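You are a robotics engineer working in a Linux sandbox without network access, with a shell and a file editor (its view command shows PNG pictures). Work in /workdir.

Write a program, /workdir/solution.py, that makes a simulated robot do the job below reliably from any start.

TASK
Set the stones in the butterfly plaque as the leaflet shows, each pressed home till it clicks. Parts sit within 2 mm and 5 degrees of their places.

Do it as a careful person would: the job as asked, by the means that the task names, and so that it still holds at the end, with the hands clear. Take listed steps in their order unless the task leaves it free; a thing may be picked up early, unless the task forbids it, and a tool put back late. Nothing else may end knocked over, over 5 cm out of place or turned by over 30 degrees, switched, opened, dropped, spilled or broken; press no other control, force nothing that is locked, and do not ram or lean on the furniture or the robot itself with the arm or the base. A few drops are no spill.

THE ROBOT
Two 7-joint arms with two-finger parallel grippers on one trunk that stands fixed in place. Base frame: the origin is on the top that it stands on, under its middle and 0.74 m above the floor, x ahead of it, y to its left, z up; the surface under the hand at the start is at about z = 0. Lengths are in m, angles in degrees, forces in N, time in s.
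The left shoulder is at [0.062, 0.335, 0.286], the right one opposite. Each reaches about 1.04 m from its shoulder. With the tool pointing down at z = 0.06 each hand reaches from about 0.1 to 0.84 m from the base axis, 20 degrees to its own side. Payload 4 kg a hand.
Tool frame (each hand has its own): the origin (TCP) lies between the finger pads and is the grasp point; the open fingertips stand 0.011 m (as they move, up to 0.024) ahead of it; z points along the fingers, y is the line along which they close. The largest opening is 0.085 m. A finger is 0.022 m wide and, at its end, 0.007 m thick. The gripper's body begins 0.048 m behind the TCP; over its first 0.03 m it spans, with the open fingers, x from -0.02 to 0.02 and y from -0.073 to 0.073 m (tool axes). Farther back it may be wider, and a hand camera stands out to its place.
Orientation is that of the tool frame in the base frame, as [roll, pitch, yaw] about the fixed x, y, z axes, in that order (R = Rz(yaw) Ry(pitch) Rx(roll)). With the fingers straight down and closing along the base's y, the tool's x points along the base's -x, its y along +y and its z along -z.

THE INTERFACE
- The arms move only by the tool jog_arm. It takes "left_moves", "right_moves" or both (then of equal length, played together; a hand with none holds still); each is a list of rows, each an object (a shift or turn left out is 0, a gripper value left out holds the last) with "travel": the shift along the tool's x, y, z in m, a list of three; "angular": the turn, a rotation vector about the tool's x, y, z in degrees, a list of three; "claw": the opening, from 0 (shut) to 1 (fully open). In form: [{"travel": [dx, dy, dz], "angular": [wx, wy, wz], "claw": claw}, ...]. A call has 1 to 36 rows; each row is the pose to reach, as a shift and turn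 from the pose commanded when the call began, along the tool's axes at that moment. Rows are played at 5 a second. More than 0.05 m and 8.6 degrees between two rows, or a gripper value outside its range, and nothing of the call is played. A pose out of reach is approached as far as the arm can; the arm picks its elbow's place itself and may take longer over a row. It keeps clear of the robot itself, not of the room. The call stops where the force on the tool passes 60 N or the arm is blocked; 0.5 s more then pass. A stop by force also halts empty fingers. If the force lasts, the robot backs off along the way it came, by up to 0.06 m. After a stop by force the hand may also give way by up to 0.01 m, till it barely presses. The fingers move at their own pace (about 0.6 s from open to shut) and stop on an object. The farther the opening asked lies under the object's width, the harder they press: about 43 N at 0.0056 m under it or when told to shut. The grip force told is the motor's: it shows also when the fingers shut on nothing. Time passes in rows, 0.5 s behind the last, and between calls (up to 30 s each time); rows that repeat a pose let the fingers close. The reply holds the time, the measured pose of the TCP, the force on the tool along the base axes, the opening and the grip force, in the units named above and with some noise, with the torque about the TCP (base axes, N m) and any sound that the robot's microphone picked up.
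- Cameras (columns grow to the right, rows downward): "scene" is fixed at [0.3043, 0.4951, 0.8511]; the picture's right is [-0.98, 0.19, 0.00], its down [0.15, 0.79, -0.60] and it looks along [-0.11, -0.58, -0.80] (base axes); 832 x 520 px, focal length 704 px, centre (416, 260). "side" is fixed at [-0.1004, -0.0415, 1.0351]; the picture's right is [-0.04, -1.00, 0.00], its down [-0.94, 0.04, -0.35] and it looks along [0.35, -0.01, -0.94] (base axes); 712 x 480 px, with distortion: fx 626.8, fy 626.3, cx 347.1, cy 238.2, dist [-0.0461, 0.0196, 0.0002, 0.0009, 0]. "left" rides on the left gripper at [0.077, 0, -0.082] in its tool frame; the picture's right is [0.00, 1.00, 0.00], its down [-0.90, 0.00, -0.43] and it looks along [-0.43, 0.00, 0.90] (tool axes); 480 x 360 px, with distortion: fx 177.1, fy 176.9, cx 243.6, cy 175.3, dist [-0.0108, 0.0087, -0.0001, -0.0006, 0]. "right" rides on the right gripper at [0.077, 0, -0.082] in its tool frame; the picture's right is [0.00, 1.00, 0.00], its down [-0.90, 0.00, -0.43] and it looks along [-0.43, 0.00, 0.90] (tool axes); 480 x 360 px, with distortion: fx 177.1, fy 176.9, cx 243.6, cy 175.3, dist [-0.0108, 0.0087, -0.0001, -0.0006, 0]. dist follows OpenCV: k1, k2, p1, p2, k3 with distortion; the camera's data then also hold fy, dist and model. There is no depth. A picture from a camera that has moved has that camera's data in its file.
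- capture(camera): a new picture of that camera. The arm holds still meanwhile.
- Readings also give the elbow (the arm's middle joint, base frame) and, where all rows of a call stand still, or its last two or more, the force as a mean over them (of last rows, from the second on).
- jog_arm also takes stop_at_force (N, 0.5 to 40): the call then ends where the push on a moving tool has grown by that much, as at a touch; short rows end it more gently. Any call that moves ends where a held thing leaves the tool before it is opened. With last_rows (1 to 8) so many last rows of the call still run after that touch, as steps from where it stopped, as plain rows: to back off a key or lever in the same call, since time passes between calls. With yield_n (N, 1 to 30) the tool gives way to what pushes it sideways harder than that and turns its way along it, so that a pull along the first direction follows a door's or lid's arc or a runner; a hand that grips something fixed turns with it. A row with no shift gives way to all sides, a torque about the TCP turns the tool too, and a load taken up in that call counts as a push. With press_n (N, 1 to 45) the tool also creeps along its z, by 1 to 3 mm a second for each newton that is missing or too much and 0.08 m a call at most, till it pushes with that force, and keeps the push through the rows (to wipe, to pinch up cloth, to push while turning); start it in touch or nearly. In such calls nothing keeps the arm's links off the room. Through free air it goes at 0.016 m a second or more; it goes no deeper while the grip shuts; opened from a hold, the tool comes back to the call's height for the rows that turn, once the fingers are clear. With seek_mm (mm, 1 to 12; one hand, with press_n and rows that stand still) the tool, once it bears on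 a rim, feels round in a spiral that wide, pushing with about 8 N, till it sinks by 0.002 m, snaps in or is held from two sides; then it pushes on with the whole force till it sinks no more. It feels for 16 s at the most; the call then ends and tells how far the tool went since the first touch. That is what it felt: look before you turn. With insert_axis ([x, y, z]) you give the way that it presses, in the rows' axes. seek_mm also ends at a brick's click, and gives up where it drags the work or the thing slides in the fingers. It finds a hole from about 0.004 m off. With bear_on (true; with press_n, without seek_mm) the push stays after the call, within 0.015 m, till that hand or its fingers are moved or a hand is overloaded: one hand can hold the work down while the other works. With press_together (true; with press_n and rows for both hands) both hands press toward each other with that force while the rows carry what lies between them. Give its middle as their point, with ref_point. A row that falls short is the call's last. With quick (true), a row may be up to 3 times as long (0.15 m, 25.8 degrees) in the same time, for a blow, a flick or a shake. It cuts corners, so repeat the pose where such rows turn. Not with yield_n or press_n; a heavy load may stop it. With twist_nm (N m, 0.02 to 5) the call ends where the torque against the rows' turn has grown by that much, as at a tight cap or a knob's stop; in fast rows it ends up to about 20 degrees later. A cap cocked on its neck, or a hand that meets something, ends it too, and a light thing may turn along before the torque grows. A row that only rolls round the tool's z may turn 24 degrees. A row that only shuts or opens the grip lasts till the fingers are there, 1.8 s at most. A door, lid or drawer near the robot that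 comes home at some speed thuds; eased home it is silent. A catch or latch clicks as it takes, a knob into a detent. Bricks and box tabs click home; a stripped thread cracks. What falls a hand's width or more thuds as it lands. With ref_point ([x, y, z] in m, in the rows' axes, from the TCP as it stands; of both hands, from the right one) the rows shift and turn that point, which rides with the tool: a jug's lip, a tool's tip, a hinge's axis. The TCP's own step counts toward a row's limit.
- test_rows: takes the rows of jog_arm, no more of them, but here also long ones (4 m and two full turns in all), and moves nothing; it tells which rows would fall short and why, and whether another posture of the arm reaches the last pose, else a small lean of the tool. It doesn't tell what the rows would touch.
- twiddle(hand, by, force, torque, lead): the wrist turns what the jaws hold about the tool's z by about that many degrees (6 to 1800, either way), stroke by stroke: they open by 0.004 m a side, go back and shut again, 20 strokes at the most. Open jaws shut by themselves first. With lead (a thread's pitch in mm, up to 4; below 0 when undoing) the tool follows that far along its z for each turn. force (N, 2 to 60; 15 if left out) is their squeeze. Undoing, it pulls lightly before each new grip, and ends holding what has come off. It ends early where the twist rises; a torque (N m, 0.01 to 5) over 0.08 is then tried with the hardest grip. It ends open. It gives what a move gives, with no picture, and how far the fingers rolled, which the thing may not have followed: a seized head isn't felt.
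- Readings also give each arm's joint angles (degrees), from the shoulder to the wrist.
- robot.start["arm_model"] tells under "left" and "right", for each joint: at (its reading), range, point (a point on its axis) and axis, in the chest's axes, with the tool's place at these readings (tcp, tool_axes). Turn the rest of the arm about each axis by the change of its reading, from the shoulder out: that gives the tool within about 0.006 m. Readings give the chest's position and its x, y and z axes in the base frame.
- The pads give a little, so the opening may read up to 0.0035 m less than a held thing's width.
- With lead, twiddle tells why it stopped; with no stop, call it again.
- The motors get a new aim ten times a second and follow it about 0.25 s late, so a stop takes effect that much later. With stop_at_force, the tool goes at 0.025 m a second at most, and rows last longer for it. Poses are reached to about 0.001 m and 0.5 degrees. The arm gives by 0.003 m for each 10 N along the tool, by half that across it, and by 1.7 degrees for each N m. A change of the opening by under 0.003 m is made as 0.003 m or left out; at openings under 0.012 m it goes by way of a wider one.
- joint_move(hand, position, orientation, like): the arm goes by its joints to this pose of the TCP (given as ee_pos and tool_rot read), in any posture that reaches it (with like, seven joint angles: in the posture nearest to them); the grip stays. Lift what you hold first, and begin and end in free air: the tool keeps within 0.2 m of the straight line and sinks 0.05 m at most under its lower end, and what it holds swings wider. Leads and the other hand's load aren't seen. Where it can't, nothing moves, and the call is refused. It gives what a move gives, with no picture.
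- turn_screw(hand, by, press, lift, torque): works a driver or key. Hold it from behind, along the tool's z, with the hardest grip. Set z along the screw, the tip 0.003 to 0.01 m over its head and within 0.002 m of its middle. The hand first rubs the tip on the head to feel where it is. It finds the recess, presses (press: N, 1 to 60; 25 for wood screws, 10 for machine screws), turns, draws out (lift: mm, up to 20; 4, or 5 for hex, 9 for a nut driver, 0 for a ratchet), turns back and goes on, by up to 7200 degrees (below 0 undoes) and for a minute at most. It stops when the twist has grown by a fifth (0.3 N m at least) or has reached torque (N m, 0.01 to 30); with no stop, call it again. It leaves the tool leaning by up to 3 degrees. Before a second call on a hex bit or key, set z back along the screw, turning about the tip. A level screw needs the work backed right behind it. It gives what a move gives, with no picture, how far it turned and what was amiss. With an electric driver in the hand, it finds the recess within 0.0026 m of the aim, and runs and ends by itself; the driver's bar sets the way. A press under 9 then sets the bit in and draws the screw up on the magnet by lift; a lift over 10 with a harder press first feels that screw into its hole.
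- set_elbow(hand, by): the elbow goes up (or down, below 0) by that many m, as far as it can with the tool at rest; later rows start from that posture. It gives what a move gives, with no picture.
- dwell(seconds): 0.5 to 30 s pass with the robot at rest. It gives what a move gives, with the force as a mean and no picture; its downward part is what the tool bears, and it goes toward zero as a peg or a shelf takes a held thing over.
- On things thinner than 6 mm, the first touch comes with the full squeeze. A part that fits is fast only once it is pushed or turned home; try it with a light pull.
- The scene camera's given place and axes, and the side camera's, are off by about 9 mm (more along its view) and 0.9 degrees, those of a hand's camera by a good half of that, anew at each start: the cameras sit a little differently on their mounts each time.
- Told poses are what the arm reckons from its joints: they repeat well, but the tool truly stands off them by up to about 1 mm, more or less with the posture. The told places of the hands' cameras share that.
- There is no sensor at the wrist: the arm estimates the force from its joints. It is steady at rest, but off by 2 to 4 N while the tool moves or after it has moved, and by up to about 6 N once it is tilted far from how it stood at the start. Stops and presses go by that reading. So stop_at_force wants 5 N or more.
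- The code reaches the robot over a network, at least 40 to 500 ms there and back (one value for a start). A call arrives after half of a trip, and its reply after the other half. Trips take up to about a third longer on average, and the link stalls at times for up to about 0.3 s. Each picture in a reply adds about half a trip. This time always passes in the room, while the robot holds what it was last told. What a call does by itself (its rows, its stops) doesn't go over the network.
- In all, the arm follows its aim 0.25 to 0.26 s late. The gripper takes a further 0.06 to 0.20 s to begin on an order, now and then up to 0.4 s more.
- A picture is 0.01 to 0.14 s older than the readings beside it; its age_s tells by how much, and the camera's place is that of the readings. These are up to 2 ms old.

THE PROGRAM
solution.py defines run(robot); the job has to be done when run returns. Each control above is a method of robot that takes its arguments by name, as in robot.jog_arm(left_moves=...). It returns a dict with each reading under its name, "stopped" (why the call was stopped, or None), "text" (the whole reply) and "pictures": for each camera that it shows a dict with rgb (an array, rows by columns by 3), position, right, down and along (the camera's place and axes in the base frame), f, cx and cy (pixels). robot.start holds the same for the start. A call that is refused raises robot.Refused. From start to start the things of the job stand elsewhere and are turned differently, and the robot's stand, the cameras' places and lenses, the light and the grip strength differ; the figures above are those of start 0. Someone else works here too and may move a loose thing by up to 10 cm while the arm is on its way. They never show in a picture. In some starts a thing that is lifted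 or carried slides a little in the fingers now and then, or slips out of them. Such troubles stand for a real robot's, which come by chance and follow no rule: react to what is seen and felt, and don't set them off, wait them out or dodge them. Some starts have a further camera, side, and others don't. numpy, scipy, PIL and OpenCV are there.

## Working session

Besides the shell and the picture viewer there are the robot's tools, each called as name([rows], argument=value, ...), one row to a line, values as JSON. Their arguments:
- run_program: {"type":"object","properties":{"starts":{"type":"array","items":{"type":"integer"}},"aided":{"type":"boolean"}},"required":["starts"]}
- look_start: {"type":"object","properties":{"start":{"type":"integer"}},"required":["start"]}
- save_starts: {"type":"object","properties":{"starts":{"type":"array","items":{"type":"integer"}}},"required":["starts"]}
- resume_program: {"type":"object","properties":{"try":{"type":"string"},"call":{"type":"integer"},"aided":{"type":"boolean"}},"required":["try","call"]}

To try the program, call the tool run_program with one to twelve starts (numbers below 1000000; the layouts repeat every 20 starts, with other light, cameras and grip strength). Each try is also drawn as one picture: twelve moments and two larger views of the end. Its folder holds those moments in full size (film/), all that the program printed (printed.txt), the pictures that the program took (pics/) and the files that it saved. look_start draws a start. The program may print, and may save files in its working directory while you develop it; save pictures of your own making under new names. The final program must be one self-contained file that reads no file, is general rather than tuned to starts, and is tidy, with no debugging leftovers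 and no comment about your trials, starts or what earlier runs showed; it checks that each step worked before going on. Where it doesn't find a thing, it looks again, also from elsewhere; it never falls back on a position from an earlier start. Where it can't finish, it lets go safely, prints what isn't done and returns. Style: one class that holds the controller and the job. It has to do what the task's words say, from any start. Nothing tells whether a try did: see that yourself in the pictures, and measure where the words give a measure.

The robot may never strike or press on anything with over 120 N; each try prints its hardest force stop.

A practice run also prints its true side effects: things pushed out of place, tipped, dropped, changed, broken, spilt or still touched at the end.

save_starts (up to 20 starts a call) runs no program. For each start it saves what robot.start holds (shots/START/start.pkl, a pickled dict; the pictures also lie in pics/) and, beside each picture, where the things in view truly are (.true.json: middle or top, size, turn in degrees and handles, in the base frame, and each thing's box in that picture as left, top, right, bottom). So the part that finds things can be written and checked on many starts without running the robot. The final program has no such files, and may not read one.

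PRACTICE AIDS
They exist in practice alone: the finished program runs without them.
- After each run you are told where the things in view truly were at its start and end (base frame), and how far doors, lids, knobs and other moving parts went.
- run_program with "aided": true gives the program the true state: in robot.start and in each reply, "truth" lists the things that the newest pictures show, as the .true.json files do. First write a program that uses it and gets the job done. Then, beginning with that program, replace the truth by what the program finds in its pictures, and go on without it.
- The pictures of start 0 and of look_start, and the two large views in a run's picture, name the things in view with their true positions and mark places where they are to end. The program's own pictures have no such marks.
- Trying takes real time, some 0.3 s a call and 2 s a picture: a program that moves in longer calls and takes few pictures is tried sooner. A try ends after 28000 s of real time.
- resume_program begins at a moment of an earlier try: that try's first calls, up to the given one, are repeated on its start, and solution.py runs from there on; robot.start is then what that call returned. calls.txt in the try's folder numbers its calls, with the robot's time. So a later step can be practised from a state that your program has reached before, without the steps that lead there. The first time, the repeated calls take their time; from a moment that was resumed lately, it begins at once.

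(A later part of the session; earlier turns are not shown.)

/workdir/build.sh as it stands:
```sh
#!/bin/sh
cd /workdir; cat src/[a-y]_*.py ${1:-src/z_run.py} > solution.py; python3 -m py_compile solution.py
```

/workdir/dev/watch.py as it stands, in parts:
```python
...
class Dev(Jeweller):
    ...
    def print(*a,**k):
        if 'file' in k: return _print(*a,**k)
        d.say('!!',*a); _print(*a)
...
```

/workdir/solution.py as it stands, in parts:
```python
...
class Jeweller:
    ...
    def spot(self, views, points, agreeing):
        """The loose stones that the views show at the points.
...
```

```bash
cd /workdir && ./build.sh && wc -l solution.py && tail -8 solution.py && diff solution.py dev/solution_v045.py
```

```text
1766 solution.py
            except self.troubles as trouble:
                print("While clearing the hands:", trouble)
        left = [kind for kind, _, _ in STEPS[self.done:]]
        print("Not set: " + ", ".join(left) if left else "All the stones are set.")


def run(robot):
    Jeweller(robot).work()
806c806
< def spot_stones(views, points, agreeing):
---
> def spot_stones(views, points, agreeing=3):
1322,1332d1321
<     def spot(self, views, points, agreeing):
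<         """The loose stones that the views show at the points.
< 
<         In strong light a pink stone looks purple, so it is taken for pink once the purple ones are set.
<         """
<         stones = [stone for stone in spot_stones(views, points, agreeing) if not self.is_set(stone.pose[:3, 3])]
<         if all(kind != "purple" for kind, _, _ in STEPS[self.done:]):
<             for stone in stones:
<                 stone.kind = stone.kind.replace("purple", "pink")
<         return stones
< 
1339c1328
<         spotted = self.spot(views, points[free & (wide | (points[:, 2] < BLOCK_TOP))], 3)
---
>         spotted = spot_stones(views, points[free & (wide | (points[:, 2] < BLOCK_TOP))])
1395,1396c1384,1385
<                 alike = [other.pose[:3, 3] for other in self.spot(views, points, 2)
<                          if other.kind == stone.kind.replace("black", "white")]
---
>                 alike = [other.pose[:3, 3] for other in spot_stones(views, points, 2)
>                          if other.kind == stone.kind.replace("black", "white") and not self.is_set(other.pose[:3, 3])]
```

```bash
cd /workdir && sed -n 1,420p solution.py
```

```text
"""Sets the eleven stones in the butterfly plaque, in the order of the leaflet.

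The hand cameras are calibrated on the plaque's outline.  Each stone is measured
from several sides, stood upright if it lies otherwise, and pressed into its
setting till it clicks.  Lengths are in metres, poses are 4 x 4 matrices in the
base frame, and a stone's z axis points from its flat base to its dome.
"""
from itertools import product
from types import SimpleNamespace as Record

import cv2
import numpy as np
from scipy import ndimage
from scipy.spatial.transform import Rotation

MM = 0.001
X, Y, Z = np.eye(3)
HANDS = {"left": 1, "right": -1}

# The robot.
WIDEST = 0.085
PAD_HALF = 0.011
UPPER_ARM, FOREARM, WRIST_TO_TCP = 0.4208, 0.3143, 0.3095
CRAMPED_REACH, NEAR_REACH, FAR_REACH = 0.15, 0.26, 0.69
CAMERA_MOUNT = np.array([0.0769, 0.0, -0.0818])
CAMERA_TILT = 25.46
HAND_BALLS = np.array(
    [[0, y, -0.074, 0.030] for y in (-0.024, 0, 0.024)]
    + [[0.085, 0, -0.097, 0.031], [0.055, 0, -0.105, 0.028], [-0.038, 0, -0.097, 0.028]]
    + [[0.062, y, -0.148, 0.030] for y in (-0.028, 0, 0.028)]
    + [[0, 0, z, 0.052] for z in (-0.122, -0.16, -0.2, -0.24, -0.275)]
    + [[0, 0, -WRIST_TO_TCP, 0.068]])

# The work.  The plaque's x axis points to the butterfly's head.
BLOCK_HALF, BLOCK_TOP = np.array([0.095, 0.115]), 0.024
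BOARD_HALF, BOARD_TOP = np.array([0.080, 0.0575]), 0.010
PLAQUE_HALF, PLAQUE_TOP, RIM_TOP = np.array([0.070, 0.096]), 0.026, 0.0305
PLAQUE_AHEAD = 0.00108
PLAQUE_OVALS = [(32.0, 50.2, 51.77, 28.98, 54.85), (32.0, -50.2, 51.77, 28.98, -54.85),
                (-32.41, 38.11, 45.83, 25.07, 137.81), (-32.41, -38.11, 45.83, 25.07, -137.81),
                (0.0, 0.0, 65.24, 14.75, 0.0)]
LEAFLET_HALF, LEAFLET_LEAN = 0.21, 19
STEPS = [("orange", 9, 0), ("orange", -37, 0), ("black", 49, 0), ("teal", 26, 42), ("teal", 26, -42),
         ("purple", -24, 36), ("purple", -24, -36), ("pink", 50, 76), ("pink", 50, -76),
         ("white", -54, 56), ("white", -54, -56)]
STONE_HEIGHT = 0.016
STONE_HALF = {kind: np.array(half) * MM for kind, half in dict(
    orange=(13, 9), black=(8, 8), teal=(13, 13), purple=(9, 9), pink=(8, 8), white=(8, 8)).items()}
SYMMETRY = dict(orange=180, purple=90)
OVAL_PLAY = 7
DOMED = 11.5, [(0.93, 13.3), (0.72, 14.8), (0.4, 15.7)]
FACETED = 11.5, [(0.775, 13.75), (0.55, 16.0)]

# The handling.  A stone that is let go at a tilt costs by how much is then still to do with it.
FREE_FOOT, ENTERED, APPROACH, PEEK = 0.0055, 0.003, 0.035, 0.05
NUDGES = [(0, 0), (1.8, 0), (-1.8, 0), (0, 1.8), (0, -1.8), (0, 0), (3.4, 0), (-3.4, 0), (1.8, 1.8),
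          (-1.8, -1.8), (1.8, -1.8), (-1.8, 1.8)]
HEADINGS, LEANS = np.arange(0, 360, 30), np.arange(-37.5, 61, 7.5)
TILT_COSTS = [(0, 0), (8, 0.1), (15, 0.3), (23, 0.8), (30, 2), (45, 6), (60, 5), (75, 3.4), (83, 3), (90, 3),
              (98, 3.5), (120, 7), (180, 6.5)]

# The pictures.  Tints are logarithms of red and of blue over green, and of the brightness, less the mat's.
GREY = np.array([0.21, 0.09])
STONE_HUES = dict(teal=(180, 0.28), purple=(62, 0.12), pink=(19, 0.15), orange=(-58, 0.36))
PATCH, GRAIN = 96, MM / 3
CALIBRATION_VIEWS = [(0, 0, [0.17]), (45, 0, [0.10, 0.13]), (-60, 0, [0.10, 0.13]), (-150, 0, [0.10, 0.13]),
                     (-90, -20, [0.12, 0.15]), (-90, 25, [0.09, 0.12])]


# ---------------------------------------------------------------- poses and solids

def length(vectors):
    return np.linalg.norm(vectors, axis=-1)


def unit(vectors):
    return vectors / (length(vectors)[..., None] + 1e-12)


def turn(vectors):
    """Rotation matrices of rotation vectors given in radians."""
    vectors = np.asarray(vectors, float)
    angle = length(vectors)[..., None, None] / np.pi
    cross = np.cross(np.eye(3), vectors[..., None, :])
    return np.eye(3) + np.sinc(angle) * cross + 0.5 * np.sinc(angle / 2) ** 2 * (cross @ cross)


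def about(axis, degrees):
    return turn(np.multiply.outer(np.radians(degrees), axis))


def turn_vector(rotations):
    return Rotation.from_matrix(rotations).as_rotvec()


def pose(place=(0, 0, 0), rotation=np.eye(3)):
    result = np.zeros(np.broadcast_shapes(np.shape(place)[:-1], np.shape(rotation)[:-2]) + (4, 4))
    result[..., :3, :3], result[..., :3, 3], result[..., 3, 3] = rotation, place, 1
    return result


def shifted(poses, shift):
    return pose(poses[..., :3, 3] + shift, poses[..., :3, :3])


def placed(poses, points):
    """Points given in the frames of the poses, in the base frame."""
    return points @ np.swapaxes(poses[..., :3, :3], -1, -2) + poses[..., None, :3, 3]


def between(start, goal, shares):
    """Poses on the straight way from start to goal."""
    swing = turn_vector(start[:3, :3].T @ goal[:3, :3])
    return pose(start[:3, 3] + np.outer(shares, goal[:3, 3] - start[:3, 3]),
                start[:3, :3] @ turn(np.outer(shares, swing)))


def apart(start, goal):
    """The distance and the angle, in degrees, between two poses."""
    return (length(goal[:3, 3] - start[:3, 3]),
            np.degrees(length(turn_vector(start[:3, :3].T @ goal[:3, :3]))))


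def downward(heading, lean=0):
    """The tool pointing down, its camera toward the heading and raised by the lean."""
    return about(Z, heading) @ np.diag([1.0, -1.0, -1.0]) @ about(Y, lean)


def solid(frame, half, rounding=0.0):
    """A box whose edges along z are rounded."""
    return Record(inverse=np.linalg.inv(frame), half=np.asarray(half, float), rounding=rounding)


def slab(frame, half, top):
    """A box that stands on the table under the frame."""
    return solid(pose([*frame[:2, 3], 0], frame[:3, :3]), [*half, top])


def distance_to(body, points):
    """Signed distances from the points to a solid."""
    beyond = np.abs(points @ body.inverse[:3, :3].T + body.inverse[:3, 3]) - body.half
    a, b, c = beyond[..., 0] + body.rounding, beyond[..., 1] + body.rounding, beyond[..., 2]
    side = np.hypot(a.clip(0), b.clip(0)) + np.maximum(a, b).clip(None, 0) - body.rounding
    return np.hypot(side.clip(0), c.clip(0)) + np.maximum(side, c).clip(None, 0)


def stone_solid(stone):
    half = STONE_HALF[stone.kind]
    return solid(stone.pose, [*half, STONE_HEIGHT / 2], 0 if stone.kind == "purple" else half[1])


# ---------------------------------------------------------------- the arms

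def arm_model(start, hand):
    model = start["arm_model"][hand]
    chest = pose(start["chest position"], np.array(start["chest axes"]).T)
    tool = pose(model["tcp"], Rotation.from_matrix(np.array(model["tool_axes"]).T).as_matrix())
    return Record(side=HANDS[hand], at=np.radians(model["at"]), limits=np.radians(model["range"]).T,
                  points=placed(chest, np.array(model["point"])), tool=chest @ tool,
                  axes=unit(np.array(model["axis"]) @ chest[:3, :3].T))


def forward(arm, joints):
    """Tool poses, joint points and joint axes for rows of joint angles."""
    turns = turn((joints - arm.at)[..., None] * arm.axes)
    links = pose(arm.points - (turns @ arm.points[..., None])[..., 0], turns)
    for i in range(1, 7):
        links[:, i] = links[:, i - 1] @ links[:, i]
    points = (links[..., :3, :3] @ arm.points[..., None])[..., 0] + links[..., :3, 3]
    return links[:, 6] @ arm.tool, points, (links[..., :3, :3] @ arm.axes[..., None])[..., 0]


def follow(arm, joints, goals, rounds=3):
    """The least joint motion toward the goals, as the arm makes it, and where it got there."""
    for _ in range(rounds):
        tool, points, axes = forward(arm, joints)
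        error = np.c_[goals[:, :3, 3] - tool[:, :3, 3],
                      turn_vector(goals[:, :3, :3] @ np.swapaxes(tool[:, :3, :3], 1, 2))]
        rates = np.concatenate([np.cross(axes, tool[:, None, :3, 3] - points), axes], axis=2)
        gram = np.swapaxes(rates, 1, 2) @ rates + 1e-5 * np.eye(6)
        joints = joints + (rates @ np.linalg.solve(gram, error[..., None]))[..., 0]
    return joints, length(error) < 0.002


def in_range(arm, joints, margin):
    low, high = arm.limits
    return np.all((joints > low + np.radians(margin)) & (joints < high - np.radians(margin)), axis=-1)


def is_handy(arm, joints):
    """Whether the arm can move every way from there: off its limits and with a bent wrist."""
    return in_range(arm, joints, 6) & (np.abs(joints[..., 5]) > np.radians(18))


def postures(arm, goals, swivels=(0, -40, 40)):
    """Elbow-up joint angles that reach the goals, with the index of the goal for each."""
    index = np.repeat(np.arange(len(goals)), 2 * len(swivels))
    swivel, flip = np.tile(np.array(list(product(np.radians(swivels), (1, -1)))), (len(goals), 1)).T
    goals = goals[index]
    x, y, z = (goals[:, :3, 3] - WRIST_TO_TCP * goals[:, :3, 2] - arm.points[1]).T
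    bend = np.arccos(np.clip((x * x + y * y + z * z - UPPER_ARM ** 2 - FOREARM ** 2)
                             / (2 * UPPER_ARM * FOREARM), -1, 1))
    out, aside = FOREARM * np.sin(bend) * [np.cos(swivel), np.sin(swivel)]
    ahead = np.sqrt((x * x + y * y - aside ** 2).clip(0))
    joints = np.zeros((len(goals), 7))
    joints[:, 0] = np.arctan2(aside, ahead) - np.arctan2(arm.side * y, x)
    joints[:, 1] = np.arctan2(ahead, z) - np.arctan2(out, UPPER_ARM + FOREARM * np.cos(bend))
    joints[:, 2], joints[:, 3] = swivel, bend
    wrist = np.swapaxes(forward(arm, joints)[0][:, :3, :3], 1, 2) @ goals[:, :3, :3]
    joints[:, 4] = arm.side * np.arctan2(-flip * wrist[:, 1, 2], -flip * wrist[:, 0, 2])
    joints[:, 5] = flip * np.arccos(wrist[:, 2, 2].clip(-1, 1))
    joints[:, 6] = arm.side * np.arctan2(-flip * wrist[:, 2, 1], flip * wrist[:, 2, 0])
    keep = in_range(arm, joints, 6) & (np.abs(joints[:, [0, 4]]).max(axis=1) < np.radians(140))
    if not keep.any():
        return joints[keep], index[keep]
    joints, reached = follow(arm, joints[keep], goals[keep])
    reached &= is_handy(arm, joints)
    return joints[reached], index[keep][reached]


def slide(arm, joints, goal):
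    """The joint angles along a straight jog to the goal, or None if the arm can't be relied on to follow it."""
    start = forward(arm, joints[None])[0][0]
    distance, angle = apart(start, goal)
    if angle > 170:  # A half turn might go either way round.
        return None
    path = [joints]
    for step in between(start, goal, np.linspace(0, 1, 2 + int(max(distance / 0.015, angle / 4))))[1:]:
        after, reached = follow(arm, path[-1][None], step[None])
        smooth = np.abs(after - path[-1]).max() < 0.2 and abs(after[0, 5]) > np.radians(12)
        if not (reached[0] and smooth and in_range(arm, after[0], 3)):
            return None
        path.append(after[0])


def joint_path(first, last):
    return np.linspace(first, last, 2 + int(np.abs(last - first).max() / 0.03))


def roomy(room, margin):
    """Where a path keeps the margin or, having begun with less, doesn't lose what it has."""
    return room >= np.minimum(margin, np.maximum.accumulate(room) - 0.002)


def tip_reach(opening):
    """How far the fingertips stand ahead of the TCP."""
    return np.sqrt(0.0575 ** 2 - (opening / 2 - 0.0057) ** 2) - 0.033


def hand_balls(opening):
    """Balls (x, y, z, radius) that cover the hand, in the tool frame."""
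    pad = [(x, y, -z, 0) for x, y, z in product(np.linspace(-11, 11, 5), (0, 7.5), (0, 8, 16))]
    links = [(x, 7, -27, 8) for x in (-6, 6)] + [(x, 12, -42, 12) for x in (-5, 5)] + [(0, 15, -59, 21)]
    finger = np.array(pad + links) * MM + [0, opening / 2, tip_reach(opening), 0]
    finger = np.vstack([finger, [0, 0.040 + opening / 4, -0.066, 0.020]])
    return np.vstack([finger, finger * [1, -1, 1, 1], HAND_BALLS])


def hand_room(tools, opening, bodies, loaded=False):
    """The hand's least distance from the bodies, for each tool pose."""
    balls = np.vstack([hand_balls(opening)] + [[0, 0, 0.022, 0.018]] * loaded)
    centres, room = placed(tools, balls[:, :3]), np.full(len(tools), 0.05)
    for body in bodies:
        distance = distance_to(body, tools[:, :3, 3])
        for part, reach in ((balls[:, 3] < 0.015, 0.085), (balls[:, 3] >= 0.015, 0.42)):
            near = distance < reach
            gaps = distance_to(body, centres[near][:, part]) - balls[part, 3]
            room[near] = np.minimum(room[near], gaps.min(axis=1))
    return room


def link_balls(points):
    """Balls that cover the upper arm and the forearm, for rows of joint points."""
    shoulder, elbow, wrist = points[:, 1, None], points[:, 3, None], points[:, 5, None]
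    share = np.linspace(0, 1, 6)[:, None]
    return (np.concatenate([elbow + 0.45 * share[::-1] * (shoulder - elbow),
                            elbow + 0.85 * share * (wrist - elbow)], axis=1), np.full(12, 0.068))


# ---------------------------------------------------------------- pictures

def mounted(told, mount):
    """A camera's pose, corrected by the shift and the turn of its mount."""
    return told @ pose(mount[:3], turn(mount[3:]))


def project(view, points, camera=None):
    camera = view.camera if camera is None else camera
    local = (points - camera[:3, 3]) @ camera[:3, :3]
    x, y = np.moveaxis(local[..., :2] / local[..., 2:].clip(0.005), -1, 0).clip(-2.5, 2.5)
    k1, k2, p1, p2, k3 = view.dist
    r = x * x + y * y
    bulge = 1 + r * (k1 + r * (k2 + r * k3))
    return view.centre + view.focal * np.stack([x * bulge + 2 * p1 * x * y + p2 * (r + 2 * x * x),
                                                y * bulge + 2 * p2 * x * y + p1 * (r + 2 * y * y)], -1)


def sample(image, pixels):
    """The image's values at the pixels, which may lie between its own; zero outside."""
    where = np.moveaxis(pixels, -1, 0)[::-1]
    if image.ndim == 2:
        return ndimage.map_coordinates(image, where, order=1)
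    return np.stack([ndimage.map_coordinates(layer, where, order=1) for layer in np.moveaxis(image, -1, 0)], -1)


def free_pixels(view, tool, opening, margin):
    """1 where the picture isn't covered by the camera's own hand."""
    free = np.ones(view.rgb.shape[:2], np.uint8)
    balls = hand_balls(opening)[:-len(HAND_BALLS)]
    centres = placed(tool, balls[:, :3])
    pixels = project(view, centres)
    radii = view.focal[0] * balls[:, 3] / ((centres - view.camera[:3, 3]) @ view.camera[:3, 2])
    ring = about(Z, np.arange(0, 360, 30))[:, :2, 0]
    for finger in np.split(pixels[:, None] + (radii[:, None, None] + margin) * ring, 2):
        for part in (finger[:32], finger[30:]):
            cv2.fillConvexPoly(free, cv2.convexHull(part.reshape(-1, 2).astype(np.int32)), 0)
    free[305:] = 0
    return free.astype(np.float32)


def in_sight(eyes, points, bodies, skip=0.002):
    """Whether nothing stands between each point and the eye that looks at it."""
    way = points[..., None, :] + (skip + np.arange(0, 0.12, 0.003))[:, None] * unit(eyes - points)[..., None, :]
    clear = np.ones(way.shape[:-2], bool)
    for body in bodies:
        if distance_to(body, points).min() < 0.12:
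            clear &= distance_to(body, way).min(axis=-1) > 0
    return clear


def brightness(view):
    return view.rgb[..., 1].astype(np.float32)


def redness(view):
    """Red against green, up to the shade of wood: 0 on the mat, in light and in shade."""
    return 100 * view.tint[..., 0].clip(-0.05, 0.3)


def tints(rgb):
    red, green, blue = np.moveaxis(np.log(rgb.astype(np.float32) + 10), -1, 0)
    return np.stack([red - green, blue - green, (red + green + blue) / 3], -1)


def mat_tint(view, block):
    """The tint of the mat, which covers most of the table before and behind the block."""
    grid = level_grid((0.14, 0.145), 0.005).reshape(-1, 3)
    points = placed(block, grid[np.abs(grid[:, 0]) > BLOCK_HALF[0] + 0.012])
    pixels = project(view, points)
    seen = (sample(view.free, pixels) > 0.9) & in_sight(view.camera[:3, 3], points, [slab(block, BLOCK_HALF, RIM_TOP)])
    return np.median(sample(tints(view.rgb), pixels[seen]), axis=0)


def level_grid(half, step):
    """Points of a level grid round the origin, rows along x and columns along y."""
    x, y = (step * np.arange(-count, count + 1) for count in np.round(np.divide(half, step)))
    return np.stack(np.broadcast_arrays(x[:, None], y, 0), -1)


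def best_fit(residuals, guess, prior, rounds=3):
    """Robust Gauss-Newton: the values that make the residuals, given in their own spread, least."""
    values = np.array(guess, float)
    for _ in range(rounds):
        error = residuals(values)
        slopes = np.stack([(residuals(values + step) - error) * 1e3 for step in np.diag(prior) / 1e3], 1)
        weighted = slopes.T / (1 + error ** 2)
        values -= prior * np.linalg.solve(weighted @ slopes + np.eye(len(values)), weighted @ error + values / prior)
    return values


# ---------------------------------------------------------------- plaque, boards and leaflet

def oval_frames():
    return [(pose([x * MM, y * MM, 0], about(Z, angle)), np.array([a, b, 1]) * MM)
            for x, y, a, b, angle in PLAQUE_OVALS]


def on_plaque(points, margin=0.0):
    """For each of the plaque's ovals, which of the points, given in its frame, lie on it."""
    return np.array([length((placed(np.linalg.inv(frame), points) / (half + margin))[..., :2]) < 1
                     for frame, half in oval_frames()])


def plaque_outline(eye):
    """Points on the plaque's upper edge, the same for every eye, with the way off the plaque at each."""
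    circle = about(Z, np.arange(0, 360, 4))[..., 0]
    points = np.concatenate([placed(frame, circle * half) for frame, half in oval_frames()])
    normals = np.concatenate([unit(circle / half) @ frame[:3, :3].T for frame, half in oval_frames()])
    on_body = np.arange(len(points)) >= 4 * len(circle)
    keep = (on_plaque(points, 0.005).sum(axis=0) == 1) & (~on_body | (points[:, 0] < -0.054))
    return points[keep] + PLAQUE_TOP * Z, normals[keep]


def board_outline(eye):
    """Points where the eye sees a board end against the mat, with the way off the board at each."""
    normals = np.repeat([X, Y, -X, -Y], 25, axis=0)
    points = (normals + np.tile(np.linspace(-0.92, 0.92, 25), 4)[:, None] * np.cross(Z, normals)) * [*BOARD_HALF, 0]
    points[((eye - points) * normals).sum(axis=1) < 0, 2] = BOARD_TOP
    return points, normals


def plaque_pattern(points):
    """How brightness and redness run over the block and round it."""
    gold, wood = on_plaque(points).any(axis=0), np.all(np.abs(points[..., :2]) < BLOCK_HALF, axis=-1)
    return np.stack([100.0 * gold, np.select([gold, wood], [18, 30], 0)], -1)


def board_pattern(points):
    beyond = (np.abs(points[..., :2]) - BOARD_HALF).max(axis=-1)
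    return np.select([beyond < -0.005, beyond < 0], [20, 28], 0)[..., None]


def match_pattern(view, layers, pattern, half, height, angles, blank=None):
    """How well a flat pattern, at its best angle, fits each place of the table; with the frames."""
    grid = level_grid((0.36, 0.66), 0.003) + [0.32, 0, height]
    pixels = project(view, grid)
    level = np.stack([sample(layer(view), pixels) for layer in layers], -1).astype(np.float32)
    seen = (sample(view.free, pixels) > 0.9) & (blank is None or distance_to(blank, grid) > 0.008)
    level[~seen] = np.median(level[seen], axis=0)
```

```bash
cd /workdir && cp solution.py dev/solution_v046.py && rm -rf dev/src_v046 && cp -r src dev/src_v046
python3 -c "import ast,sys; ast.parse(open('solution.py').read()); print('ok')"; awk 'length>120' solution.py | wc -l
```

```text
ok
0
```

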